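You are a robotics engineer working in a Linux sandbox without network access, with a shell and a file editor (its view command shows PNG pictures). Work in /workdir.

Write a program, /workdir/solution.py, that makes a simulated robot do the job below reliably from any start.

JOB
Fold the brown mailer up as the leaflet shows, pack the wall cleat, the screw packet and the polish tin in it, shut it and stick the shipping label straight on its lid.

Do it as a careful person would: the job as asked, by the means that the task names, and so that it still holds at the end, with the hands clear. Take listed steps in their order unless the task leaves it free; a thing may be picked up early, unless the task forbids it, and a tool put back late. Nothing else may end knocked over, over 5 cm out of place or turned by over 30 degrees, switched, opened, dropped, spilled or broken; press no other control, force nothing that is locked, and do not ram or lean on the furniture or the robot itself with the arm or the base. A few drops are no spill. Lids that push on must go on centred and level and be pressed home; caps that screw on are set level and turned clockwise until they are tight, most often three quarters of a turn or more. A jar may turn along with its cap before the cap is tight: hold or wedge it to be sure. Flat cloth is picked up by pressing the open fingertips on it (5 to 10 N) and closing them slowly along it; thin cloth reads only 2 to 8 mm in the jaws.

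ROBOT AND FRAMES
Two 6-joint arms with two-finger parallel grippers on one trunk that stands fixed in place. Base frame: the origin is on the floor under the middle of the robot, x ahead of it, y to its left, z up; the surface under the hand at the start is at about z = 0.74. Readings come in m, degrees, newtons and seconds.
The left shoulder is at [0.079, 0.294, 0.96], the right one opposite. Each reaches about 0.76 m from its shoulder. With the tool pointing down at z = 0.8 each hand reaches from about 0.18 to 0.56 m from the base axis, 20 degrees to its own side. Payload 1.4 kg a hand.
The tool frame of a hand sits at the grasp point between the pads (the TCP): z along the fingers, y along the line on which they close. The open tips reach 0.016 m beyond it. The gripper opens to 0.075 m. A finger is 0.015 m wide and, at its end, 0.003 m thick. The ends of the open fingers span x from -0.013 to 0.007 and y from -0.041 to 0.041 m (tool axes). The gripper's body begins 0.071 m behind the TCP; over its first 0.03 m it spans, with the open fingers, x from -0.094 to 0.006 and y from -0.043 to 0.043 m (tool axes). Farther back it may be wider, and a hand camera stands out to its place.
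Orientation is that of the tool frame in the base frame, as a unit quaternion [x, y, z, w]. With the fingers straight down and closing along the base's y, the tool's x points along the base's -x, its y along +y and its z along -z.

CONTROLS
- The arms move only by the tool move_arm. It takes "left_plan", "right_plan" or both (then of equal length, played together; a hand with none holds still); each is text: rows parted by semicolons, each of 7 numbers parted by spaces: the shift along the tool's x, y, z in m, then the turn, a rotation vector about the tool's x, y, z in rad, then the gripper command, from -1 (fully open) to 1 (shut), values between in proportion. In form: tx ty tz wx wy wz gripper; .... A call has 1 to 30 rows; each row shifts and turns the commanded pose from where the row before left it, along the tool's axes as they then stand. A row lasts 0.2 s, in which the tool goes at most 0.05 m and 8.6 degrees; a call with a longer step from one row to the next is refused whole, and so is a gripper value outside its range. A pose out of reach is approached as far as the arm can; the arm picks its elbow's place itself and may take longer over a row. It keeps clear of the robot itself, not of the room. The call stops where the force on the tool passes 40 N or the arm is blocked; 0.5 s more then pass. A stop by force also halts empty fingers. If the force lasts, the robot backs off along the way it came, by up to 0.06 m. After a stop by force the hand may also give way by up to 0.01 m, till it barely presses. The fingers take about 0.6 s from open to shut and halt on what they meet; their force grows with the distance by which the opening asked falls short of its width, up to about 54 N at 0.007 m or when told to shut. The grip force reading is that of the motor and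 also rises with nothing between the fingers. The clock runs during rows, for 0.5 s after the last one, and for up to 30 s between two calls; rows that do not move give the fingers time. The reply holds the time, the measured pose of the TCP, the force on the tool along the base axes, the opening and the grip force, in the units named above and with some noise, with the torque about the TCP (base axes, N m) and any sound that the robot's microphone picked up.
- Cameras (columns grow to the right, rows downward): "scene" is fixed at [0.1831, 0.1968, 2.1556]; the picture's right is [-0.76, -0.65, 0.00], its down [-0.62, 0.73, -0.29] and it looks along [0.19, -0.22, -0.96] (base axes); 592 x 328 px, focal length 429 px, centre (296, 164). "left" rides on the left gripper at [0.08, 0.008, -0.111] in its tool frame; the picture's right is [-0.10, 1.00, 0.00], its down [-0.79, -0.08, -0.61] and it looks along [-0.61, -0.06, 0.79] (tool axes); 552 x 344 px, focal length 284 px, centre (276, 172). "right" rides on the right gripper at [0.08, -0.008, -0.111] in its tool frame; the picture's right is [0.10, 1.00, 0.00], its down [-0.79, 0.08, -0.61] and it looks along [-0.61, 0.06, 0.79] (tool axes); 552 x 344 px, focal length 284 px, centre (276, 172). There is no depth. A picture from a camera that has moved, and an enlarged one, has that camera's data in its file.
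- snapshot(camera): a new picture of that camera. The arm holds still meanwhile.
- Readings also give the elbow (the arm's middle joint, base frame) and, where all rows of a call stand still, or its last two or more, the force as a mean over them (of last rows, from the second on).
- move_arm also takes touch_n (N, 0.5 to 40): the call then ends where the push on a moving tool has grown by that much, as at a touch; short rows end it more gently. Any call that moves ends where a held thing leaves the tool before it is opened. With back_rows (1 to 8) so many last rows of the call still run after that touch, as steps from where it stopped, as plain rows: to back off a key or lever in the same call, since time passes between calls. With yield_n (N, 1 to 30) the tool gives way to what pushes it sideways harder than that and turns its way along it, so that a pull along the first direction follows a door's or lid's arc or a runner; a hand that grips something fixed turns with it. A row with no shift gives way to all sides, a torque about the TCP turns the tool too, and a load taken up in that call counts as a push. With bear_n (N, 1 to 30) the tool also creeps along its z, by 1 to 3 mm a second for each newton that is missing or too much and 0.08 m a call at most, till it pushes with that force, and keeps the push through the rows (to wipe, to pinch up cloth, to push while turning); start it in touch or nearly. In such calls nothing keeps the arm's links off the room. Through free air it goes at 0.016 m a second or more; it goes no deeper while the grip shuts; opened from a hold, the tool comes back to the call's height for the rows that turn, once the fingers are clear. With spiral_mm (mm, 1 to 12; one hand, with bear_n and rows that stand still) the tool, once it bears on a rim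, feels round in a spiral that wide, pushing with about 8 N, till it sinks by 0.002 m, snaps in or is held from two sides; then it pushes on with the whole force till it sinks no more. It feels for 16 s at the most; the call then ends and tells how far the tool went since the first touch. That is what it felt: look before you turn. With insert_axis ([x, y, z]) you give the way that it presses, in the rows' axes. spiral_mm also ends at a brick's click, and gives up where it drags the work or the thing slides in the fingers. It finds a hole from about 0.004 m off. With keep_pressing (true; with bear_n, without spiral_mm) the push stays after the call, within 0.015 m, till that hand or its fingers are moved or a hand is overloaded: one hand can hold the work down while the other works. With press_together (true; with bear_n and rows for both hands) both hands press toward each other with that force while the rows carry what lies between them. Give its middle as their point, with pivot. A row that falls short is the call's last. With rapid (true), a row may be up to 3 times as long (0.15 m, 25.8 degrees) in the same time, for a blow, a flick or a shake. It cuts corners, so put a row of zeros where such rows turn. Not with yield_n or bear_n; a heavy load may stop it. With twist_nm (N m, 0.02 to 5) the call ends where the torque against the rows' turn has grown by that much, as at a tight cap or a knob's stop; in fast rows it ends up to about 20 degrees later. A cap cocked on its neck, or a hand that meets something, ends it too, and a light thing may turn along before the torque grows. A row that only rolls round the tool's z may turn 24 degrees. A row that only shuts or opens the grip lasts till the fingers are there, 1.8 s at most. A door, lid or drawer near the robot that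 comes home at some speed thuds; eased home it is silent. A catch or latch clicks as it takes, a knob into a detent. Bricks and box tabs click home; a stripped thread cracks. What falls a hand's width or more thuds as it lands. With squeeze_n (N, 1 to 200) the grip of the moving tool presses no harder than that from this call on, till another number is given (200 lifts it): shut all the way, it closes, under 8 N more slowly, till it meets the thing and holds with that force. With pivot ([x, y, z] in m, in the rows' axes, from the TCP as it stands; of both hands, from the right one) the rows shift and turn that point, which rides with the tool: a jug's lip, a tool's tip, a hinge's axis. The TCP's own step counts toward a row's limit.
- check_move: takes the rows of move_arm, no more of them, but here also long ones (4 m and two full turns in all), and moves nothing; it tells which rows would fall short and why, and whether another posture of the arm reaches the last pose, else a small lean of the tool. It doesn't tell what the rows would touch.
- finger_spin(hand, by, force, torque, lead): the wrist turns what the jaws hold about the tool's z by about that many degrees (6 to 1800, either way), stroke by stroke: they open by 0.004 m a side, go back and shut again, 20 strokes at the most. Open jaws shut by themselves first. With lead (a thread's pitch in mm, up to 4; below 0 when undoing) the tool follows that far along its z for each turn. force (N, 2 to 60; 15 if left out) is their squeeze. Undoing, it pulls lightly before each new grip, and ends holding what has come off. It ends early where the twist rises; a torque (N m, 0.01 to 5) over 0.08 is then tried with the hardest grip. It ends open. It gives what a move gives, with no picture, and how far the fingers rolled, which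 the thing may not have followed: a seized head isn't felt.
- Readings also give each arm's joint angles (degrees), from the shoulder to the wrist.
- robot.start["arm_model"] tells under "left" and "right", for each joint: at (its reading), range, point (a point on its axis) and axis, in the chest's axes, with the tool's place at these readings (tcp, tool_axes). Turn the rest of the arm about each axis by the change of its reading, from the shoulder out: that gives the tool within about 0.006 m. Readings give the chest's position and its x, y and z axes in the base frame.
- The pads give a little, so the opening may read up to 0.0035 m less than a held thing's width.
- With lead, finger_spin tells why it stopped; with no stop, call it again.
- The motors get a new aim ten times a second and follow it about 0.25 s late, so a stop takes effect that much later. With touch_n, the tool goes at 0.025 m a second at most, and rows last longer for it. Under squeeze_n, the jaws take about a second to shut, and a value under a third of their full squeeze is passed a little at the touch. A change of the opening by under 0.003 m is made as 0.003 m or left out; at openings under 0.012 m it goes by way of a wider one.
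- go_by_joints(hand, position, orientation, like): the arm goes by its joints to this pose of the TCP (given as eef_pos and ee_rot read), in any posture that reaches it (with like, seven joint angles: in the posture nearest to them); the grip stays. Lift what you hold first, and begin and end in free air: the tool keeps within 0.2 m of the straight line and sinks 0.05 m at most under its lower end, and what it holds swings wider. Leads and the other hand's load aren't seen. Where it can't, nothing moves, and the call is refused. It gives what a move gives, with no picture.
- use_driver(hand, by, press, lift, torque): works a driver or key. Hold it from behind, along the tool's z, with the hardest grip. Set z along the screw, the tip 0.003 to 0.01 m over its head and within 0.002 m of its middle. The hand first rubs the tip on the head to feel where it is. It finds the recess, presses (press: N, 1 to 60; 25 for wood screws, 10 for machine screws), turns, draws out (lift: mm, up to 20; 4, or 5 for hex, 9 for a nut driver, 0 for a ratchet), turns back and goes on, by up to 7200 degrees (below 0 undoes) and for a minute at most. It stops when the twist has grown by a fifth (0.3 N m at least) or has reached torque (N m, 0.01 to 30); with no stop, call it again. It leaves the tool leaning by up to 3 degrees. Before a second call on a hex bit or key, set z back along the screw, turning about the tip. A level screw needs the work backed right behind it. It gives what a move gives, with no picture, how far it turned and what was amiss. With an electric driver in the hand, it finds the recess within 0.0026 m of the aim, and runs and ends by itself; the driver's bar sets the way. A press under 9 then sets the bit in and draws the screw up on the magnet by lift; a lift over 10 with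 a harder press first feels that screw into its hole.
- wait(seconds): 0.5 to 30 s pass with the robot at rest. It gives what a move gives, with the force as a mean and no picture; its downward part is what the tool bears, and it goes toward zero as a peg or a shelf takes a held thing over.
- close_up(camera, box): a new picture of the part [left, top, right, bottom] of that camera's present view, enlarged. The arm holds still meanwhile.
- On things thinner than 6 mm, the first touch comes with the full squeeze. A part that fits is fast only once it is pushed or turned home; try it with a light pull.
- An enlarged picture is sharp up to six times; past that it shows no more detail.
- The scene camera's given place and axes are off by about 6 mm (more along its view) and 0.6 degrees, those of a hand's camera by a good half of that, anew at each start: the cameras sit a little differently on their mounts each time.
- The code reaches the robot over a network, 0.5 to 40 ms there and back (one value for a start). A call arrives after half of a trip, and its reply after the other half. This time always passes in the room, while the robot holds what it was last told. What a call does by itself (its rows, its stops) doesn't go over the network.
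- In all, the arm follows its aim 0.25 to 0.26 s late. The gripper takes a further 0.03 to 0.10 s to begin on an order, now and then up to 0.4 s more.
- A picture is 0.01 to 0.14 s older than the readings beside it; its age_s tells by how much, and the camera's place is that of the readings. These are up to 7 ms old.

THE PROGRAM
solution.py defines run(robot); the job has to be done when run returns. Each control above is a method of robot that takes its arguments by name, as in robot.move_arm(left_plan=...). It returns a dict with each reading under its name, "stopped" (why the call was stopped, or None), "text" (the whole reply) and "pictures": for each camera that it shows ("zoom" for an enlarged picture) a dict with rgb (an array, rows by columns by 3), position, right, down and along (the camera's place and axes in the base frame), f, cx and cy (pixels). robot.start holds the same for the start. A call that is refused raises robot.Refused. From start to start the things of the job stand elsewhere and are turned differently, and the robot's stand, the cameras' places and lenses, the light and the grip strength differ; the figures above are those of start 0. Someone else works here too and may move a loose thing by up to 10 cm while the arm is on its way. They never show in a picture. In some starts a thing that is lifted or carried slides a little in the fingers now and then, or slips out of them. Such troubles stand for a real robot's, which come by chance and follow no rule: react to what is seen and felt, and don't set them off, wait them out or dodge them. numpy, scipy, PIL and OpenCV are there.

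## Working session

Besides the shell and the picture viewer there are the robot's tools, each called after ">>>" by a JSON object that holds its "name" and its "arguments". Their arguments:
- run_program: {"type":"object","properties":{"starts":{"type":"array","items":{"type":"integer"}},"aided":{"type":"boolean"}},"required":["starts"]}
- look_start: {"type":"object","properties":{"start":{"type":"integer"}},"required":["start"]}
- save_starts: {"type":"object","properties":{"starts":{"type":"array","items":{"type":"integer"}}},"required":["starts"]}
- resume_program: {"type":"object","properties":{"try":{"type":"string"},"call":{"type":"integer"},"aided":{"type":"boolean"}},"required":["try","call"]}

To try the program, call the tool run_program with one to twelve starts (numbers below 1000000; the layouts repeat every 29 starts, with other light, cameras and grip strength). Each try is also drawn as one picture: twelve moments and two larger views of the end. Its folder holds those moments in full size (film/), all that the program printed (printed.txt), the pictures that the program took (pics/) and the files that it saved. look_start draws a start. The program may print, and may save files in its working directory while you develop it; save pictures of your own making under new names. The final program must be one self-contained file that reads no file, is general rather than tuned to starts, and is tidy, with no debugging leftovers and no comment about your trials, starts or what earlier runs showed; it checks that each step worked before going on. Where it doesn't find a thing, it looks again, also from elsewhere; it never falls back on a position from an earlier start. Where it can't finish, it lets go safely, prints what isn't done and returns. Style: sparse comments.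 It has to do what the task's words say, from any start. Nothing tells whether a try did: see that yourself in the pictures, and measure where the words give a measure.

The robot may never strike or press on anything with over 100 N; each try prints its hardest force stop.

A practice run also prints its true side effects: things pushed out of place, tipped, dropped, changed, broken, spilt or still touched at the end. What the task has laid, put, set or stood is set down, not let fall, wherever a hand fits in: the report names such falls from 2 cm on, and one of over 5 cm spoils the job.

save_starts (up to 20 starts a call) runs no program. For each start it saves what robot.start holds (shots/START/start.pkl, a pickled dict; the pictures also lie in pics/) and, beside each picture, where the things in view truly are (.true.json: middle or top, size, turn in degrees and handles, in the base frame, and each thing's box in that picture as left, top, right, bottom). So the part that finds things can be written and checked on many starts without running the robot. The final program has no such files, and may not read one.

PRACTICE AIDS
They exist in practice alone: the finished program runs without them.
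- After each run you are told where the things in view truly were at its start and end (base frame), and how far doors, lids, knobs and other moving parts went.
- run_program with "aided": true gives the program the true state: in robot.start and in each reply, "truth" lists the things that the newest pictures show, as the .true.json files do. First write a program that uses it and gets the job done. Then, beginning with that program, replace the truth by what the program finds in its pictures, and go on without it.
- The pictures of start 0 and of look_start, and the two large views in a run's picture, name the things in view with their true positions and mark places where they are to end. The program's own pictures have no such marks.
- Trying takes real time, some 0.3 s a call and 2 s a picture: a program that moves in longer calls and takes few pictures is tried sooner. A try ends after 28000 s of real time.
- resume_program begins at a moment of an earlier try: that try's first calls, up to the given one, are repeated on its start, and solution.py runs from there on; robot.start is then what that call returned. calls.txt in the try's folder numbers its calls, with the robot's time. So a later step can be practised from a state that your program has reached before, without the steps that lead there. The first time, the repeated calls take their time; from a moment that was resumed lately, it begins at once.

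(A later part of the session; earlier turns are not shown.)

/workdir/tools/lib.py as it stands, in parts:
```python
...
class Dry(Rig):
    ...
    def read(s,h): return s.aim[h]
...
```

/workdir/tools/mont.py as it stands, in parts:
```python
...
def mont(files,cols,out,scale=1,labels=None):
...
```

```bash
cd /workdir && cat src/a_geom.py src/b_arm.py src/c_mailer.py
```

```text
"""Folds a roll-end mailer, packs it, shuts it and labels it with two arms."""
import cv2
import numpy as np
from scipy.ndimage import map_coordinates
from scipy.optimize import least_squares
from scipy.spatial.transform import Rotation

MM = 0.001
TABLE = 0.74
HANDS = ('left', 'right')
SIDE = {'left': 1, 'right': -1}
OTHER = {'left': 'right', 'right': 'left'}
EX, EY, EZ = np.eye(3)


class Trouble(Exception):
    """A step did not work."""


def vec(*values):
    return np.array(values, float)


def norm(v):
    return float(np.linalg.norm(v))


def unit(v):
    return np.asarray(v, float) / norm(v)


def cosd(a):
    return np.cos(np.radians(a))


def sind(a):
    return np.sin(np.radians(a))


def wrap(degrees, period=360):
    return (degrees + period / 2) % period - period / 2


def rot(rotvec):
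    return cv2.Rodrigues(np.asarray(rotvec, float))[0]


def rotvec(matrix):
    return Rotation.from_matrix(matrix).as_rotvec()


def turn(axis, degrees):
    return rot(unit(axis) * np.radians(degrees))


def pose(R=None, p=(0, 0, 0)):
    T = np.eye(4)
    T[:3, 3] = p
    if R is not None:
        T[:3, :3] = R
    return T


def inv(T):
    return pose(T[:3, :3].T, -T[:3, :3].T @ T[:3, 3])


def apply(T, points):
    return np.asarray(points, float) @ T[:3, :3].T + T[:3, 3]


def about(point, axis, degrees):
    R = turn(axis, degrees)
    return pose(R, point - R @ point)


def shifted(T, d):
    return pose(T[:3, :3], T[:3, 3] + d)


def nudge(x):
    return pose(rot(x[3:6]), x[:3])


def gap(A, B):
    """Shift and rotation vector that lead from pose A to pose B, in A's axes."""
    D = inv(A) @ B
    return np.r_[D[:3, 3], rotvec(D[:3, :3])]


def blend(A, B, t):
    R = A[:3, :3] @ rot(t * rotvec(A[:3, :3].T @ B[:3, :3]))
    return pose(R, A[:3, 3] + t * (B[:3, 3] - A[:3, 3]))


def axes(z, x):
    z = unit(z)
    x = unit(np.asarray(x, float) - z * np.dot(x, z))
    return np.c_[x, np.cross(z, x), z]


def on_table(x, y, yaw):
    return pose(turn(EZ, yaw), (x, y, TABLE))


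def heading(T):
    return float(np.degrees(np.arctan2(T[1, 0], T[0, 0])))


# ---------------------------------------------------------------- arms

TIP = vec(0, 0, 16) * MM
JAW = 0.075
MOVING = [0, 1, 3, 4, 5, 6]


FINGER = np.array([(x, y, z) for z in np.linspace(16, -55, 9) for y in (0, 2.5 + (16 - z) / 4)
                   for x in np.linspace(np.interp(-z, (-16, 35, 55), (-6, -58, -94)), 6, 4)]) * MM
PALM = np.array([(x, y, z) for x in np.linspace(-94, 6, 5) for y in np.linspace(-45, 45, 4) for z in (-64, -95)]
                + [(x, y, z) for x in (35, 65, 95) for y in (-21, 21) for z in (-96, -126)]) * MM


def tool(R, at, point=TIP):
    """The hand's pose with axes R that puts its given point at a place."""
    return pose(R, np.asarray(at, float) - R @ point)


class Arm:
    """Closed-form kinematics of one arm, with the offsets of its joint readings."""

    def __init__(self, hand, start):
        model = start['arm_model'][hand]
        points = np.array(model['point'])[MOVING] + start['chest position']
        self.hand, self.side = hand, SIDE[hand]
        self.limits = np.radians(np.array(model['range'])[MOVING])
        self.base = vec(points[0, 0], points[0, 1], points[1, 2])
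        self.offset = np.zeros(6)
        self.lift = 0.0
        self.mount = np.eye(4)

    SHOULDER, UPPER, FORE, WRIST = 0.02, 0.264, vec(0.245, 0.06), 0.074
    HAND = vec(0.044, 0, 0.1663)
    STIFFNESS = vec(200, 250, 200, 16, 16, 9)

    def chain(self, q):
        """Tool pose and the places of shoulder, elbow, wrist pitch and wrist yaw."""
        R1 = rot(EZ * (-self.side * q[0]))
        shoulder = self.base + R1[:, 0] * self.SHOULDER
        elbow = shoulder + R1 @ vec(np.sin(q[1]), 0, np.cos(q[1])) * self.UPPER
        R3 = R1 @ rot(EY * (q[1] + q[2] - np.pi / 2))
        pitch = elbow + R3 @ vec(self.FORE[0], 0, self.FORE[1])
        R4 = R3 @ rot(EY * q[3])
        wrist = pitch + R4[:, 0] * self.WRIST
        R = R4 @ rot(EZ * (self.side * (q[4] - np.pi / 2))) @ rot(EX * (-self.side * q[5])) @ np.c_[-EZ, EY, EX]
        return pose(R, wrist + R @ self.HAND), (shoulder, elbow, pitch, wrist), R4

    def forward(self, q):
        return self.chain(q)[0]

    def inverse(self, T):
        """Joint angles for a pose, and how far inside their ranges they are (degrees)."""
        R = T[:3, :3]
        w = T[:3, 3] - R @ self.HAND - self.base
        yaw = np.arctan2(w[1], w[0])
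        R = rot(-EZ * yaw) @ R
        pitch = np.pi / 2 + np.arctan2(-R[0, 2], -R[2, 2])
        swing = np.arcsin(np.clip(R[1, 2], -1, 1))
        rest = rot(-EZ * swing) @ rot(-EY * pitch) @ R
        roll = np.arctan2(rest[2, 1], rest[1, 1])
        x = np.hypot(w[0], w[1]) - self.SHOULDER - self.WRIST * np.cos(pitch)
        z = w[2] + self.WRIST * np.sin(pitch)
        fore, reach = norm(self.FORE), np.hypot(x, z)
        c = (reach ** 2 - self.UPPER ** 2 - fore ** 2) / (2 * self.UPPER * fore)
        bend = np.arccos(np.clip(c, -1, 1))
        q1 = np.arctan2(x, z) - np.arctan2(fore * np.sin(bend), self.UPPER + fore * np.cos(bend))
        q2 = bend + np.arctan2(self.FORE[1], self.FORE[0])
        q = vec(-self.side * yaw, q1, q2, pitch - q1 - q2 + np.pi / 2,
                np.pi / 2 + self.side * swing, -self.side * roll)
        room = np.minimum(q - self.limits[:, 0], self.limits[:, 1] - q).min()
        return q, float(np.degrees(min(room, bend - 0.3 - max(c - 1, 0))))

    def to_true(self, T):
        return shifted(self.forward(self.inverse(T)[0] + self.offset), EZ * self.lift)

    def to_read(self, T):
        return self.forward(self.inverse(shifted(T, -EZ * self.lift))[0] - self.offset)

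    def room(self, T):
        return self.inverse(T)[1]

    def pushing(self, T, force, point=TIP):
        """The pose to ask of the soft joints so that the hand, standing at T, pushes with a force."""
        q = self.inverse(T)[0]
        here = apply(self.forward(q), point)
        torque = [(apply(self.forward(q + d), point) - here) @ force / 1e-5 for d in np.eye(6) * 1e-5]
        return self.forward(q + torque / self.STIFFNESS)


    def spheres(self, T, jaw):
        """Centres and radii that stand for the hand, the wrist and the forearm."""
        _, (_, elbow, pitch, wrist), R = self.chain(self.inverse(T)[0])
        hand = np.vstack([(FINGER + EY * jaw / 2) * (1, s, 1) for s in (-1, 1)] + [PALM])
        links = np.vstack([np.linspace(elbow, pitch, 7), np.linspace(pitch, wrist + T[:3, 2] * 0.05, 5),
                           wrist + R[:, 2] * 0.04, wrist + R[:, 2] * 0.075])
        return np.vstack([apply(T, hand), links]), np.r_[np.zeros(len(hand)), np.full(len(links), 0.035)]

# ---------------------------------------------------------------- the mailer's shape

CARD = 3 * MM


def both_sides(half):
    return half + [(-x, y) for x, y in half[::-1]]


def blank_panels():
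    """name: (parent, hinge point, hinge axis, outline). x runs to the right, y to the lid; mm."""
    panels = {
        'floor': (None, (0, 0), (1, 0), both_sides([(103.3, -65.6), (103.3, 65.6)])),
        'front': ('floor', (0, -65.6), (-1, 0), both_sides([(100.4, -134.3), (100.4, -65.6)])),
        'back': ('floor', (0, 65.6), (1, 0), both_sides([(100.4, 65.6), (100.4, 134.5)])),
        'lid': ('back', (0, 134.5), (1, 0), both_sides([(92.4, 134.5), (92.4, 262.4)])),
        'tuck': ('lid', (0, 262.4), (1, 0), both_sides(
            [(87.5, 262.4), (87.5, 303), (85.8, 311.5), (81, 318.8), (74, 323.7), (65.5, 325.4)])),
    }
    ear = [(100.4, 69), (157.5, 69), (161.5, 73), (161.5, 117), (137, 130.4), (100.4, 132.7)]
    sided = {
        'outer': ('floor', 103.3, [(103.3, -66.8), (172.4, -66.8), (172.4, 66.8), (103.3, 66.8)]),
        'top': ('outer', 172.4, [(172.4, -62.6), (179.1, -62.4), (179.1, 62.4), (172.4, 62.6)]),
        'inner': ('top', 179.1, [(179.1, -62.4), (246.4, -60), (246.4, -48), (249.4, -46), (249.4, -24),
                                 (246.4, -22), (246.4, 22), (249.4, 24), (249.4, 46), (246.4, 48),
                                 (246.4, 60), (179.1, 62.4)]),
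        'back ear': ('back', 100.4, ear),
        'front ear': ('front', 100.4, [(x, -y) for x, y in ear[::-1]]),
        'wing': ('lid', 92.4, [(92.4, 138), (103, 139.8), (112, 143.5), (121, 149.8), (130, 158.5), (138, 168.5),
                               (145, 179.5), (152, 191.5), (152, 234.8), (92.4, 255.5)]),
    }
    for name, (parent, x, outline) in sided.items():
        for hand in HANDS:
            s = -SIDE[hand]
            panels[f'{hand} {name}'] = (f'{hand} {parent}' if parent in sided else parent, (s * x, 0), (0, -s),
                                        [(s * u, v) for u, v in outline][::s])
    return {name: (parent, vec(*point, 1.5) * MM, vec(*axis, 0), np.array(outline, float) * MM)
            for name, (parent, point, axis, outline) in panels.items()}


PANELS = blank_panels()
NAMES = list(PANELS)


def inside(outline, points):
    """Which of the 2-D points lie within a polygon."""
    a, b = outline, np.roll(outline, -1, 0)
    x, y = points[..., 0, None], points[..., 1, None]
    spans = (a[:, 1] > y) != (b[:, 1] > y)
    cross = a[:, 0] + (y - a[:, 1]) * (b[:, 0] - a[:, 0]) / (b[:, 1] - a[:, 1] + 1e-12)
    return (spans & (x < cross)).sum(-1) % 2 == 1


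def distance_to(outline, points):
    """How far 2-D points lie outside a polygon."""
    a, d = outline, np.roll(outline, -1, 0) - outline
    t = np.clip(((points[:, None] - a) * d).sum(-1) / (d * d).sum(-1), 0, 1)
    return np.linalg.norm(points[:, None] - a - t[..., None] * d, axis=-1).min(1) * ~inside(outline, points)


def rim_samples(step=4 * MM):
    """Points on the cut edges: panel index, place and outward normal in the flat blank."""
    index, places, normals = [], [], []
    for k, name in enumerate(NAMES):
        outline = PANELS[name][3]
        for a, b in zip(outline, np.roll(outline, -1, 0)):
            if norm(b - a) < 5 * MM:
                continue
            count, along = max(1, int(norm(b - a) / step)), unit(b - a)
            for t in (np.arange(count) + 0.5) / count:
                index.append(k)
                places.append(np.r_[a + t * (b - a), CARD / 2])
                normals.append((along[1], -along[0], 0))
    return np.array(index), np.array(places), np.array(normals)


RIM_PANEL, RIM, RIM_OUT = rim_samples()


class Mailer:
    """Where the mailer's floor lies and how far each panel is folded (degrees)."""

    def __init__(self, place, angles=None):
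        self.place = place
        self.angles = dict.fromkeys(NAMES, 0.0) | (angles or {})

    def folded(self, angles):
        return Mailer(self.place, self.angles | angles)

    def frames(self):
        frames = {}
        for name, (parent, point, axis, _) in PANELS.items():
            frames[name] = frames[parent] @ about(point, axis, self.angles[name]) if parent else self.place
        return frames

    def at(self, x, y, z=0.0, panel='floor'):
        frame = self.place if panel == 'floor' else self.frames()[panel]
        return apply(frame, vec(x, y, z) * MM)

    def way(self, x, y, z=0.0):
        return self.place[:3, :3] @ vec(x, y, z)

    def clearance(self, centres, radii):
        """The least room between spheres and the panels that stand up."""
        least = np.inf
        for name, frame in self.frames().items():
            if frame[2, 2] < 0.95:
                p = apply(inv(frame), centres)
                least = min(least, (np.hypot(distance_to(PANELS[name][3], p[:, :2]), p[:, 2] - CARD / 2) - radii).min())
        return least - CARD / 2

    def hidden(self, eye, points, frames, but=None):
        """Which points have card between them and the eye."""
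        covered = np.zeros(len(points), bool)
        for k, name in enumerate(NAMES):
            back = inv(frames[name])
            e, p = apply(back, eye), apply(back, points)
            t = (CARD / 2 - e[2]) / (p[:, 2] - e[2] + 1e-12)
            before = (t > 0) & ((1 - t) * np.linalg.norm(p - e, axis=1) > 2 * MM)
            if but is not None:
                before &= but != k
            covered[before] |= inside(PANELS[name][3], (e + t[:, None] * (p - e))[before, :2])
        return covered
```

>>> {"name": "run_program", "arguments": {"starts": []}}

```text
refused: 1 to 12 whole numbers below 1000000
```

>>> {"name": "resume_program", "arguments": {"try": "056_start16", "call": 336, "aided": true}}

```text
start 16: the program ran to its end; ended at 610 s after 23 calls; force stops 0; side effects: none; picture: runs/057_start16/film.png
truly, at the start (base frame, m): brown mailer middle [0.359, -0.008, 0.741], turned -86.0 degrees; wall cleat middle [0.361, 0.336, 0.748], turned 73.0 degrees; brown mailer inside top [0.363, -0.008, 0.743], turned -86.0 degrees; screw packet middle [0.631, 0.23, 0.748], turned -30.0 degrees; polish tin middle [0.496, 0.379, 0.748], turned -11.0 degrees; shipping label middle [0.49, -0.328, 0.815], turned -81.0 degrees; brown mailer left inner wall middle [0.345, 0.204, 0.741], turned to 0.0 degrees (shut 90.0, open 0.0); brown mailer left wall top middle [0.347, 0.167, 0.741], turned to 0.0 degrees (shut 90.0, open 0.0); brown mailer left outer wall middle [0.35, 0.129, 0.741], turned to 0.0 degrees (shut 90.0, open 0.0); brown mailer left front ear middle [0.252, 0.114, 0.741], turned to -0.0 degrees (shut 90.0, open 0.0); brown mailer left back ear middle [0.449, 0.128, 0.741], turned to 0.0 degrees (shut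 90.0, open 0.0); brown mailer right inner wall middle [0.373, -0.221, 0.741], turned to 0.0 degrees (shut 90.0, open 0.0); label feeder middle [0.522, -0.323, 0.777], turned -81.0 degrees; brown mailer left lid wing middle [0.55, 0.123, 0.741], turned to 0.0 degrees (shut 90.0, open 0.0); brown mailer front wall middle [0.26, -0.015, 0.741], turned to 0.0 degrees (shut 90.0, open 0.0); brown mailer right wall top middle [0.371, -0.184, 0.741], turned to 0.0 degrees (shut 90.0, open 0.0)
truly, at the end (base frame, m): brown mailer middle [0.392, -0.008, 0.741], turned -92.0 degrees; wall cleat middle [0.43, -0.01, 0.751], turned -5.0 degrees; brown mailer inside top [0.396, -0.008, 0.743], turned -92.0 degrees; screw packet middle [0.379, 0.037, 0.751], turned 177.0 degrees; polish tin middle [0.37, -0.042, 0.751], turned -22.0 degrees; shipping label middle [0.49, -0.328, 0.815], turned -81.0 degrees; brown mailer left lid wing middle [0.391, 0.083, 0.824], turned to 92.5 degrees (shut 90.0, open 0.0); brown mailer right lid wing middle [0.385, -0.098, 0.824], turned to 92.7 degrees (shut 90.0, open 0.0); brown mailer left wall top middle [0.395, 0.092, 0.811], turned to 78.7 degrees (shut 90.0, open 0.0); brown mailer right wall top middle [0.389, -0.108, 0.811], turned to 81.7 degrees (shut 90.0, open 0.0); brown mailer left outer wall middle [0.396, 0.095, 0.776], turned to 89.7 degrees (shut 90.0, open 0.0); brown mailer right outer wall middle [0.389, -0.111, 0.776], turned to 89.7 degrees (shut 90.0, open 0.0); brown mailer left inner wall middle [0.395, 0.088, 0.778], turned to 100.6 degrees (shut 90.0, open 0.0); brown mailer right inner wall middle [0.389, -0.104, 0.777], turned to 97.6 degrees (shut 90.0, open 0.0); label feeder middle [0.522, -0.323, 0.777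], turned -81.0 degrees; brown mailer tuck flap middle [0.319, -0.006, 0.876], turned to 40.0 degrees (shut 90.0, open 0.0)
truly, parts that move: brown mailer left inner wall turns from 90 (shut) to 0 (open) degrees: 0 at the start, 0 to 100.6 on the way, 100.6 at the end; brown mailer left wall top turns from 90 (shut) to 0 (open) degrees: 0 at the start, 0 to 78.8 on the way, 78.7 at the end; brown mailer left outer wall turns from 90 (shut) to 0 (open) degrees: 0 at the start, 0 to 89.7 on the way, 89.7 at the end; brown mailer left front ear turns from 90 (shut) to 0 (open) degrees: -0 at the start, -0 to -0 on the way, -0 at the end; brown mailer left back ear turns from 90 (shut) to 0 (open) degrees: 0 at the start, 0 to 0 on the way, 0 at the end; brown mailer right inner wall turns from 90 (shut) to 0 (open) degrees: 0 at the start, 0 to 97.6 on the way, 97.6 at the end; brown mailer left lid wing turns from 90 (shut) to 0 (open) degrees: 0 at the start, 0 to 92.6 on the way, 92.5 at the end; brown mailer front wall turns from 90 (shut) to 0 (open) degrees: 0 at the start, 0 to 91.1 on the way, 91.1 at the end
0.0749 [  1.5 -15.5 155.5] [-324.   -78.9  219.5] [-0.2  0.2 -1.3] [-0.2  0.2 -1.3] [339] ([0.361, -0.009, 0.741], -89.0, 0) lid=43 tuck=63
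0.0589 [  5.2 -34.  120.3] [-324.   -78.9  219.5] [-2.4  5.4  1.7] [-2.4  5.4  1.7] [341] ([0.369, -0.009, 0.741], -89.0, 0) lid=59 tuck=65
0.0481 [  2.7 -22.6 113.6] [-324.   -78.9  219.5] [-2.2  4.4  2.6] [-2.2  4.4  2.6] [343] ([0.39, -0.007, 0.741], -90.0, 0) lid=66 tuck=63
0.0481 [  4.1 -31.1  89.1] [-324.   -78.9  219.5] [-1.9  2.7  1.7] [-1.9  2.7  1.7] [345] ([0.395, -0.007, 0.741], -91.0, 0) lid=76 tuck=61
0.0751 [ -4.6 -45.   97.2] [-324.   -78.8  219.5] [-0.5 -3.8 -0. ] [-0.5 -3.8 -0. ] [347] ([0.395, -0.006, 0.741], -93.0, 0) lid=73 tuck=50
0.0749 [  4.1 -60.9  67.2] [-324.1  -78.8  219.6] [-5.2 -2.9 -2.1] [-5.2 -2.9 -2.1] [349] ([0.392, -0.008, 0.741], -92.0, 0) lid=88 tuck=35
0.0749 [  3.6 -60.7  66.5] [-324.1  -78.8  219.6] [-9.6 -2.2 -3.7] [-9.6 -2.2 -3.7] [351] ([0.392, -0.008, 0.741], -92.0, 0) lid=88 tuck=31
[354] ([0.392, -0.008, 0.741], -92.0, 0) lid=56 tuck=40
  refit [356.7   4. ] -90.6 107 {'lid': 84} ([0.392, -0.008, 0.741], -92.0)
[359] ([0.392, -0.008, 0.741], -92.0, 0) tuck=40
CK shut 359 t 610.1
```

```bash
cd /workdir && cat src/e_rig.py src/f_calib.py src/x_dev.py tools/build.py
```

```text
# ---------------------------------------------------------------- moving

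DOWN = axes(-EZ, -EX)


def grip_for(width):
    return float(np.clip(1 - 2 * width / JAW, -1, 1))


class Rig:
    """The robot in calibrated coordinates."""

    def __init__(self, robot):
        self.robot, self.reply = robot, robot.start
        self.arm = {hand: Arm(hand, robot.start) for hand in HANDS}
        self.aim = {hand: self.read(hand) for hand in HANDS}
        self.grip = dict.fromkeys(HANDS, -1.0)
        self.scene = View(robot.start['pictures']['scene'], 'scene')
        for hand in HANDS:
            self.arm[hand].camera = inv(self.read(hand)) @ View(robot.start['pictures'][hand], hand).given

    def read(self, hand):
        return pose(Rotation.from_quat(self.reply[hand + '_ee_rot']).as_matrix(), self.reply[hand + '_eef_pos'])

    def where(self, hand):
        return self.arm[hand].to_true(self.read(hand))

    def goal(self, hand):
        return self.arm[hand].to_true(self.aim[hand])

    def force(self, hand):
        return np.array(self.reply.get(hand + '_mean force', self.reply[hand + '_contact_force']))

    def width(self, hand):
        return self.reply[hand + '_grip_width']

    def move(self, paths, step=0.04, swing=7.5, rest=0, **options):
        """Plays lists of poses, or of (pose, jaw width), one list for each hand."""
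        tracks = {hand: [] for hand in paths}
        last = {hand: self.goal(hand) for hand in paths}
        for k in range(max(map(len, paths.values()))):
            legs, count = {}, 1
            for hand, path in paths.items():
                target = path[min(k, len(path) - 1)]
                if isinstance(target, tuple):
                    target, self.grip[hand] = target[0], grip_for(target[1])
                d = gap(last[hand], target)
                count = max(count, int(np.ceil(max(norm(d[:3]) / step, np.degrees(norm(d[3:])) / swing) - 1e-3)))
                legs[hand] = target
            for hand, target in legs.items():
                tracks[hand] += [(self.arm[hand].to_read(blend(last[hand], target, (i + 1) / count)), self.grip[hand])
                                 for i in range(count)]
                last[hand] = target
        for track in tracks.values():
            track += track[-1:] * rest
        self.play(tracks, **options)

    def play(self, tracks, **options):
        while any(tracks.values()):
            plans = {}
            for hand, track in tracks.items():
                rows = []
                for target, grip in track[:30]:
                    d = gap(self.aim[hand], target)
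                    d *= min(1, 0.0495 / (norm(d[:3]) + 1e-9), 0.149 / (norm(d[3:]) + 1e-9))
                    rows.append(' '.join(f'{v:.6f}' for v in (*d, grip)))
                    self.aim[hand] = self.aim[hand] @ nudge(d)
                plans[hand + '_plan'] = ';'.join(rows)
                del track[:30]
            self.reply = self.robot.move_arm(**plans, **options)
            text = self.reply['text']
            if self.reply['stopped'] or 'out of reach' in text:
                for hand in tracks:
                    self.aim[hand] = self.read(hand)
                raise Trouble(self.reply['stopped'] or text[text.index('out of reach'):].split('\n')[0])

    def go(self, hand, *path, **options):
        self.move({hand: list(path)}, **options)

    def pause(self, seconds):
        self.reply = self.robot.wait(seconds=seconds)

    def look(self, camera, box=None):
        if box is None:
            view = View(self.robot.snapshot(camera=camera)['pictures'][camera], camera)
        else:
            view = View(self.robot.close_up(camera=camera, box=[int(v) for v in box])['pictures']['zoom'], camera)
        if camera == 'scene':
            view.T = self.scene.T
        else:
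            arm = self.arm[camera]
            view.read = view.given @ inv(arm.camera)
            view.hand = arm.to_true(view.read)
            view.T = view.hand @ arm.camera @ arm.mount
        return view

    def zoom(self, points, margin=0.02):
        """An enlarged picture of the scene camera that holds these points."""
        pixels = self.scene.project(points)
        pad = margin * self.scene.f / norm(np.mean(points, 0) - self.scene.T[:3, 3])
        size = self.scene.size
        half = size / 2 * np.clip(((np.ptp(pixels, axis=0) + 2 * pad) / size).max(), 1 / 6, 1)
        middle = np.clip((pixels.min(0) + pixels.max(0)) / 2, half, size - half)
        return self.look('scene', np.r_[middle - half, middle + half])


# ---------------------------------------------------------------- calibration

def parked(hand):
    return tool(turn(EZ, SIDE[hand] * 5) @ DOWN, (0.27, SIDE[hand] * 0.32, 0.96))


def weigh(info, floor):
    """Whitening matrix for a pose measured with this information and some play."""
    covariance = np.linalg.inv(info + np.eye(6) * 1e-3) + np.diag(np.square(floor))
    return np.linalg.cholesky(np.linalg.inv(covariance)).T


def survey(rig):
    """Finds the blank; returns it with the scene camera's pose relative to it."""
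    view = rig.look('scene')
    place, score = find_blank(view)
    if score < 0.4:
        raise Trouble('the flat mailer is not to be seen')
    mailer = Mailer(place)
    close = rig.zoom(apply(place, RIM))
    close.T = view.T = fit_flat([view], mailer, (5, 3, 2))[0]
    T, info, _ = fit_flat([close], mailer, (6, 3, 2, 2))
    return mailer, inv(place) @ T, info


def sight_poses(hand, centre):
    s = SIDE[hand]
    for x, y, z, yaw, out, lean in ((0.00, 0.12, 0.15, 0, 0, 0), (0.00, 0.13, 0.07, -60, 0, -20),
                                    (0.06, 0.04, 0.10, -90, 25, 0), (-0.03, 0.02, 0.08, -40, 10, 25),
                                    (0.04, -0.03, 0.12, -45, 40, 0), (0.12, 0.10, 0.08, -10, 30, -20),
                                    (0.02, 0.10, 0.09, 35, 10, 0), (0.00, 0.06, 0.17, -20, 15, 10)):
        R = turn(EZ, s * yaw) @ turn(EY, -out) @ turn(EX, s * lean) @ DOWN
        yield tool(R, (centre[0] + x, centre[1] + s * y, TABLE + z))


def calibrate(rig):
    """Fits joint offsets and camera mounts to pictures of the flat blank."""
    rig.move({hand: [(parked(hand), JAW)] for hand in HANDS})
    mailer, scene, scene_info = survey(rig)
    centre = np.clip(mailer.at(0, 60)[:2] - (0.05, 0), (0.33, -0.06), (0.38, 0.06))
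    shots, tips = [], {hand: [] for hand in HANDS}
    for hand in HANDS:
        arm = rig.arm[hand]
        for target in sight_poses(hand, centre):
            if arm.room(target) < 4:
                continue
            rig.go(hand, target, rest=2)
            view = rig.look(hand)
            T, info, count = fit_flat([view], mailer, (30, 20, 12, 6, 3, 2))
            spots = fingertips(view, view.hand)
            if spots is not None:
                tips[hand].append((spots - view.centre) / view.f)
            if count > 50:
                shots.append((arm, arm.inverse(view.read)[0], inv(mailer.place) @ T,
                              weigh(info, [1.2 * MM] * 3 + [0.005] * 3)))
        rig.go(hand, parked(hand))
    scene_weight = weigh(scene_info, [0.2 * MM] * 3 + [0.0002] * 3)
    spread = np.r_[np.tile([0.03] * 6 + [0.003] * 3 + [0.005] * 3 + [0.002], 2), [0.006] * 3 + [0.008] * 3, [0.05] * 3]

    def take(x):
        for hand, part in zip(HANDS, (x[:13], x[13:26])):
            arm = rig.arm[hand]
            arm.offset, arm.mount, arm.lift = part[:6].copy(), nudge(part[6:12]), part[12]
        rig.scene.T = rig.scene.given @ nudge(x[26:32])
        return mailer.place @ nudge(vec(x[32], x[33], 0, 0, 0, x[34]))

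    def misfit(x):
        place = take(x)
        r = [x / spread, scene_weight @ gap(place @ scene, rig.scene.T)]
        for arm, q, seen, weight in shots:
            camera = shifted(arm.forward(q + arm.offset), EZ * arm.lift) @ arm.camera @ arm.mount
            r.append(weight @ gap(place @ seen, camera))
        for hand in HANDS:
            arm = rig.arm[hand]
            d = apply(inv(arm.camera @ arm.mount), vec((5.5, -38.3, 15.5), (5.5, 38.3, 15.5)) * MM)
            r.append(((d[:, :2] / d[:, 2:] - np.median(tips[hand], 0)) / 0.001).ravel())
        return np.concatenate(r)

    fit = least_squares(misfit, np.zeros(35), x_scale=spread, loss='soft_l1', f_scale=2)
    mailer.place = take(fit.x)
    print('calib', len(shots), np.sqrt(np.mean(fit.fun ** 2)), np.degrees(fit.x[:6]), np.degrees(fit.x[13:19]), fit.x[6:9] * 1000, fit.x[19:22] * 1000, fit.x[[12, 25]] * 1000, mailer.place[:3, 3] * 1000, heading(mailer.place), [np.std(tips[h], 0).max() * 284 for h in HANDS])
    return mailer


# ---- dev harness
import pickle, base64, traceback
np.set_printoptions(precision=1, suppress=True, linewidth=200)
class Counter:
    def __init__(s, robot, n=0): s._r = robot; s.n = n; s.start = robot.start; s.Refused = robot.Refused; s.truth = {}; s.views = []
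    def __getattr__(s, name):
        f = getattr(s._r, name)
        def g(**kw):
            s.n += 1
            r = f(**kw)
            for t in r.get('truth', []) or []:
                s.truth[t['name']] = t; t['call'] = s.n
            for l in r['text'].split('\n'):
                if any(w in l for w in ('sound', 'click', 'thud', 'heard', 'crack')): print('  [%d] %s' % (s.n, l))
            return r
        return g
def save(name, rig, **more):
    r = rig.robot
    st = dict(aim=rig.aim, grip=rig.grip, reply={k: v for k, v in rig.reply.items() if k not in ('pictures', 'arm_model')}, arm={h: vars(a) for h, a in rig.arm.items()},
              scene={k: v for k, v in vars(rig.scene).items() if k in ('camera', 'f', 'centre', 'given', 'T', 'size')})
    st['extra'] = {k: v for k, v in vars(rig).items() if k not in ('robot', 'aim', 'grip', 'reply', 'arm', 'scene')}
    more = {k: (('M', vars(v)) if isinstance(v, Mailer) else v) for k, v in more.items()}
    pickle.dump((r.n, st, more), open('ck_%s.pkl' % name, 'wb'))
    print('CK', name, r.n, 't', rig.reply['time_s'])
def restore(robot):
    n, st, more = pickle.loads(base64.b64decode(STATE))
    rig = mk(Rig, dict(aim=st['aim'], grip=st['grip'], reply=st['reply'], arm={h: mk(Arm, a) for h, a in st['arm'].items()}, scene=mk(View, st['scene']), **st['extra']))
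    more = {k: (mk(Mailer, v[1]) if isinstance(v, tuple) and isinstance(v[0], str) and v[0] == 'M' else v) for k, v in more.items()}
    rig.robot = Counter(robot, n) if robot else None
    return rig, more
def mk(c, d):
    o = c.__new__(c); vars(o).update(d); return o
SHORT = lambda n: n.replace('brown mailer ', '').replace('left ', 'L').replace('right ', 'R').replace(' wall', '').replace('wall ', '').replace('lid wing', 'wing').replace(' flap', '')
def tell(rig, tag='', cams=('scene',), pts=None):
    r = rig.robot; n0 = r.n
    for c in cams:
        if c == 'scene' and pts is not None: rig.zoom(pts)
        else: rig.look(c)
    T = {k: t for k, t in r.truth.items() if t['call'] > n0}
    m = T.get('brown mailer')
    print('[%d] %s' % (r.n, tag), m and (m['centre'], m['yaw'], m['tilt']), ' '.join('%s=%.0f' % (SHORT(k), t['now']) for k, t in sorted(T.items()) if 'now' in t and abs(t['now']) > 0.7))
def tipat(rig, m, h, point=TIP):
    return apply(inv(m.place), apply(rig.where(h), point)) * 1000
def relook(rig, m, free=()):
    v = rig.zoom(rim_points(m))
    m2, n = refit([v], m, free, spans=(20, 12, 6, 3, 2))
    t = rig.robot.truth.get('brown mailer')
    print('  refit', m2.place[:2, 3] * 1000, round(heading(m2.place), 1), n, {k: round(m2.angles[k]) for k in free}, t and (t['centre'], t['yaw']))
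    return m2
SHOW = None
def dbg(tag, side, cam=None):
    if SHOW is not None and tag.split()[0] not in SHOW: return
    rig, h = side.rig, side.hand
    p = tipat(rig, side.mailer, h) * (side.s, 1, 1)
    print(tag, h[0], p, rig.force(h), 'w%.1f' % (rig.width(h) * 1000), end=' ')
    tell(rig, '', cams=(cam or h,))
LOG=[]
_play=Rig.play
def _logged(self,tracks,**o):
    try: _play(self,tracks,**o)
    finally:
        LOG.append((self.robot.n,{h:self.aim[h].copy() for h in HANDS},{k:v for k,v in self.reply.items() if k not in('pictures','arm_model','truth')},o))
        pickle.dump(LOG,open('log.pkl','wb'))
Rig.play=_logged
def pitch(s):
    z=s.mailer.place[:3,:3].T@s.rig.where(s.hand)[:3,2]
    return np.degrees(np.arctan2(z[1],-z[2]))
def angles(rig, cams=('scene', 'left', 'right'), want=('lid', 'tuck')):
    r = rig.robot; n0 = r.n
    for c in cams:
        rig.look(c)
        T = {SHORT(k): t for k, t in r.truth.items() if t['call'] > n0}
        if all(w in T for w in want): break
    m = T.get('brown mailer')
    return '[%d] %s %s' % (r.n, m and (m['centre'], m['yaw'], m['tilt']), ' '.join('%s=%.0f' % (k, T[k]['now']) for k in want if k in T))
def dbl(tag, side, other, extra=None):
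    rig = side.rig
    print(tag, tipat(rig, side.mailer, 'right'), tipat(rig, side.mailer, 'left'), *[side.mailer.place[:3, :3].T @ extra[h] * 1000 for h in HANDS[::-1] if extra], angles(rig))
import sys,glob,base64,os
os.chdir('/workdir')
src=''.join(open(f).read() for f in sorted(glob.glob('src/[a-w]_*.py')))+open('src/x_dev.py').read()
if len(sys.argv)>2:
    b=open(sys.argv[2],'rb').read(); src+='STATE=%r\n'%base64.b64encode(b).decode()
    import pickletools
    for op,arg,_ in pickletools.genops(b):
        if op.name.startswith('BININT'): print('resume call',arg); break
src+=open(sys.argv[1]).read()
compile(src,'solution.py','exec'); open('solution.py','w').write(src)
```

View /workdir/runs/057_start16/film.png

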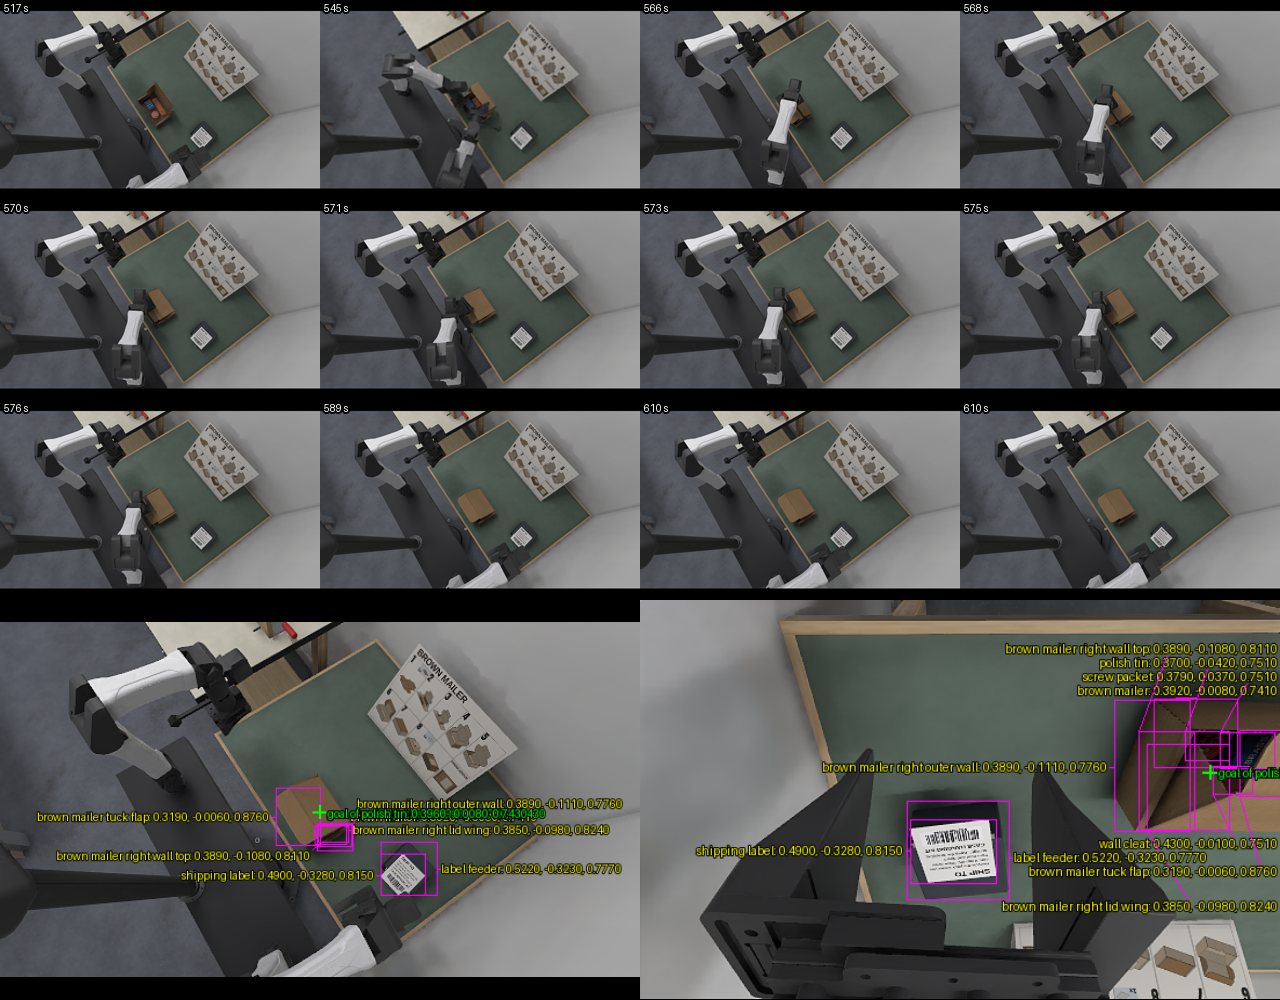

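```bash
cd /workdir && ls runs/057_start16 runs/057_start16/pics runs/057_start16/film; cat tools/mont.py; cat tools/lib.py
```

```text
runs/057_start16:
calls.txt
ck_shut.pkl
film
film.png
log.pkl
pics
printed.txt
solution.py

runs/057_start16/film:
00_517s.png
01_545s.png
02_566s.png
03_568s.png
04_570s.png
05_571s.png
06_573s.png
07_575s.png
08_576s.png
09_589s.png
10_610s.png
11_610s.png

runs/057_start16/pics:
394_right.json
394_right.png
397_scene.json
397_scene.png
399_scene.json
399_scene.png
401_scene.json
401_scene.png
403_scene.json
403_scene.png
405_scene.json
405_scene.png
407_scene.json
407_scene.png
409_scene.json
409_scene.png
412_scene.json
412_scene.png
413_zoom.json
413_zoom.png
415_scene.json
415_scene.png
416_left.json
416_left.png
417_right.json
417_right.png
import sys,cv2,numpy as np
def mont(files,cols,out,scale=1,labels=None):
    ims=[cv2.imread(f) if isinstance(f,str) else f for f in files]
    ims=[cv2.resize(i,None,fx=scale,fy=scale,interpolation=cv2.INTER_CUBIC if scale>1 else cv2.INTER_AREA) for i in ims]
    h=max(i.shape[0] for i in ims); w=max(i.shape[1] for i in ims)
    rows=(len(ims)+cols-1)//cols
    M=np.zeros((rows*h,cols*w,3),np.uint8)
    for k,i in enumerate(ims):
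        r,c=divmod(k,cols)
        M[r*h:r*h+i.shape[0],c*w:c*w+i.shape[1]]=i
        lab=labels[k] if labels else (files[k].replace('/pics','').replace('.png','')[-24:] if isinstance(files[k],str) else str(k))
        cv2.putText(M,lab,(c*w+3,r*h+12),cv2.FONT_HERSHEY_SIMPLEX,0.4,(0,255,255),1)
    cv2.imwrite(out,M)
if __name__=='__main__':
    mont(sys.argv[4:],int(sys.argv[2]),sys.argv[1],float(sys.argv[3]))
import glob,pickle,json,sys,os
sys.path.insert(0,'/workdir/tools')
for _f in sorted(glob.glob('/workdir/src/[a-w]_*.py'))+['/workdir/src/x_dev.py']:
    exec(compile(open(_f).read(),_f,'exec'))
from mont import mont
def shot(n): return pickle.load(open('/workdir/shots/%d/start.pkl'%n,'rb'))
def truth(n): return {t['name']:t for t in json.load(open(sorted(glob.glob('/workdir/shots/%d/pics/*scene*.true.json'%n))[0]))['things']}
def loadck(f):
    global STATE
    STATE=base64.b64encode(open(f,'rb').read()); return restore(None)
def loadpic(f):
    j=json.load(open(f.replace('.png','.json'))); j['rgb']=cv2.imread(f)[...,::-1].copy(); return j

# ---- offline collision model
def _seg(a,b,n): return np.linspace(np.array(a,float),np.array(b,float),n)
def _finger():
    P=[]
    for z in list(np.arange(16,-20,-4.0))+list(np.arange(-20,-65,-7.0)):
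        xm=np.interp(-z,[-16,-8,0,12,24,35,42,49,54,64],[-6,-12,-22,-34,-46,-58,-68,-82,-94,-94]); t=np.interp(-z,[-16,55],[2.5,20])
        for x in np.linspace(xm,6,max(2,int((6-xm)/10)+1)):
            P+= [(x,0,z),(x,t,z)]
    return np.array(P)
FING=_finger()
BODY=np.array([(x,y,z) for x in np.linspace(-94,6,8) for y in np.linspace(-45,45,7) for z in (-64,-80,-95)]
  +[(-44+30*cosd(a),30*sind(a),z) for a in range(0,360,30) for z in (-105,-125,-145)]
  +[(80+a,b,-111+c) for a in (-15,15) for b in (-21,0,21) for c in (-15,15)]+[(x,y,-111) for x in range(-10,80,12) for y in (-6,6)],float)
def hand_pts(T,w,fingers=True):
    F=[FING*(1,s,1)+(0,s*w*500,0) for s in (-1,1)]
    if fingers=='only': return apply(T,np.vstack(F)*MM)
    if not fingers: F=[f[f[:,2]<-20] for f in F]
    return apply(T,np.vstack(F+[BODY])*MM)
def arm_balls(arm,T):
    q,_=arm.inverse(arm.to_read(T)); _,(s,e,p,w),R4=arm.chain(q)
    C=np.vstack([_seg(e,p,7),_seg(p,w,3),w+R4[:,2]*0.04,w+R4[:,2]*0.075,w-R4[:,2]*0.02]); return C,np.r_[[0.035]*7,[0.038]*3,0.033,0.033,0.03]
def poly_dist(o,p):
    a,b=o,np.roll(o,-1,0); d=b-a
    t=np.clip(((p[:,None]-a)*d).sum(-1)/(d*d).sum(-1),0,1)
    return np.linalg.norm(p[:,None]-a-t[...,None]*d,axis=-1).min(1)*~inside(o,p)
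def panel_gaps(m,P,r=0,names=None):
    fr=m.frames(); out={}
    for n in names or NAMES:
        q=apply(inv(fr[n]),P); out[n]=float((np.hypot(poly_dist(PANELS[n][3],q[:,:2]),q[:,2]-CARD/2)-CARD/2-r).min())*1000
    return out
def body_gap(P,r=0): return float((np.maximum(P[:,0]-0.162,P[:,2]-0.862)-r).min())*1000
def report(arm,T,w,m=None,skip=(),fingers=True):
    H=hand_pts(T,w,fingers); C,r=arm_balls(arm,T)
    o=dict(room=arm.room(arm.to_read(T)),table=min((hand_pts(T,w,False)[:,2]-TABLE).min(),(C[:,2]-r-TABLE).min())*1000,body=min(body_gap(H),body_gap(C[5:],r[5:])))
    if m is not None:
        names=[n for n in NAMES if n not in skip]
        g=panel_gaps(m,H,names=names); g2=panel_gaps(m,C,r,names=names); g={k:min(g[k],g2[k]) for k in g}
        k=min(g,key=g.get); o[k]=g[k]
    return o
def fmt(o): return ' '.join('%s=%.0f'%kv for kv in o.items())
def arms_gap(arms,Ts,ws):
    S=[]
    for h in HANDS:
        H=hand_pts(Ts[h],ws[h]); C,r=arm_balls(arms[h],Ts[h]); S.append((np.vstack([H,C]),np.r_[np.zeros(len(H)),r]))
    from scipy.spatial.distance import cdist
    return float((cdist(S[0][0],S[1][0])-S[0][1][:,None]-S[1][1]).min())*1000
def draw(m,hands,eye,at,arms=None,f=700,size=(460,360),label=''):
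    """hands: list of (hand,T,w); eye, at in mailer mm"""
    eye,at=m.at(*eye),m.at(*at); z=unit(at-eye); x=unit(np.cross(z,EZ if abs(z[2])<0.99 else m.way(0,1))); C=inv(pose(np.c_[x,np.cross(z,x),z],eye))
    im=np.full((size[1],size[0],3),(90,120,80),np.uint8); zb=np.full(im.shape[:2],0.0)
    U,V=np.meshgrid((np.arange(size[0])-size[0]/2)/f,(np.arange(size[1])-size[1]/2)/f)
    def face(P,col):
        q=apply(C,P); n=np.cross(q[1]-q[0],q[2]-q[0])
        for k in range(3,len(q)):
            if norm(n)<1e-9: n=np.cross(q[1]-q[0],q[k]-q[0])
        if norm(n)<1e-12 or q[:,2].min()<0.02: return
        n=unit(n); px=np.round((q[:,:2]/q[:,2:]*f+np.array(size)/2)*16).astype(np.int32)
        mk=np.zeros(im.shape[:2],np.uint8); cv2.fillPoly(mk,[px],1,shift=4); cv2.polylines(mk,[px],True,2,shift=4)
        iz=(n[0]*U+n[1]*V+n[2])/(n@q[0]+1e-12); iz=np.clip(iz,1/q[:,2].max(),1/q[:,2].min()); ok=(mk>0)&(iz>zb-1e-4); zb[ok]=iz[ok]
        im[ok]=np.array(col)*(0.6+0.4*abs(n@unit((0.3,-0.5,-0.8)))); im[ok&(mk==2)]=np.array(col)*0.45
    def prism(T,A,B,col):
        A,B=apply(T,np.array(A,float)),apply(T,np.array(B,float)); face(A,col); face(B,col)
        for i in range(len(A)): face(np.array([A[i-1],A[i],B[i]]),col); face(np.array([A[i-1],B[i],B[i-1]]),col)
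    def box(T,lo,hi,col): prism(T,*[[vec(x,y,z)*MM for x,y in ((lo[0],lo[1]),(hi[0],lo[1]),(hi[0],hi[1]),(lo[0],hi[1]))] for z in (lo[2],hi[2])],col)
    for n,T in m.frames().items():
        o=PANELS[n][3]
        for zz,col in ((0,(110,150,200)),(CARD,(130,190,235))): face(apply(T,np.c_[o,np.full(len(o),zz)]),col)
    for h,T,w in hands:
        col=(200,120,120) if h=='left' else (120,120,210)
        ol=[(6,16),(-6,16),(-22,0),(-58,-35),(-94,-54),(-94,-64),(6,-64)]
        for s in (-1,1): prism(T,[vec(x,s*w*500,z)*MM for x,z in ol],[vec(x,s*(w*500+2.5+(16-z)*17.5/71),z)*MM for x,z in ol],col)
        box(T,(-94,-45,-95),(6,45,-64),col); box(T,(-70,-26,-190),(-18,26,-95),col); box(T,(66,-14,-125),(94,14,-97),(60,60,60)); box(T,(-18,-4,-115),(66,4,-107),(60,60,60))
    cv2.putText(im,label,(3,size[1]-5),cv2.FONT_HERSHEY_SIMPLEX,0.4,(255,255,255),1)
    return im
ARMS={h:Arm(h,shot(16)) for h in HANDS}

class Dry(Rig):
    """offline rig: prints least room and gaps per call"""
    def __init__(s,m=None,skip=(),quiet=False):
        s.arm={h:Arm(h,shot(16)) for h in HANDS}; s.aim={h:parked(h) for h in HANDS}; s.grip=dict.fromkeys(HANDS,-1.0); s.m=m; s.skip=skip; s.n=0; s.worst={}; s.quiet=quiet; s.shots=[]
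    def read(s,h): return s.aim[h]
    def force(s,h): return vec(0,0,18)
    def width(s,h): return (1-s.grip[h])/2*JAW
    def play(s,tracks,**o):
        W={}
        for k in range(max(map(len,tracks.values()))):
            ws={h:s.width(h) for h in HANDS}
            for h,t in tracks.items():
                s.aim[h]=t[k][0]; ws[h]=(1-t[k][1])/2*JAW
            r={}
            for h in tracks:
                r.update({h[0]+':'+a:b for a,b in report(s.arm[h],s.aim[h],ws[h],s.m,s.skip,fingers=False).items()})
            r['arms']=arms_gap(s.arm,s.aim,ws)
            for a,b in r.items(): W[a]=min(W.get(a,1e9),b); s.worst[a]=min(s.worst.get(a,1e9),b)
        s.n+=1; s.shots.append([(h,s.aim[h].copy(),s.width(h)) for h in HANDS])
        bad={a:b for a,b in W.items() if b<(8 if 'room' in a else 20)}
        if bad and not s.quiet: print(' ',s.n,fmt(bad))
def dbg(*a,**k): pass
def dbl(*a,**k): pass
Dry.pause=lambda s,t:None
Dry.where=lambda s,h:s.goal(h)
```

```bash
cd /workdir && python3 - <<'E'
exec(open('/workdir/tools/lib.py').read())
fs=sorted(glob.glob('runs/057_start16/pics/*scene.png'))[:8]
ims=[cv2.imread(f)[110:260,190:360] for f in fs]
mont(ims,4,'v/a.png',2.2,[f[-13:] for f in fs])
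E
```

```text
(no output)
```

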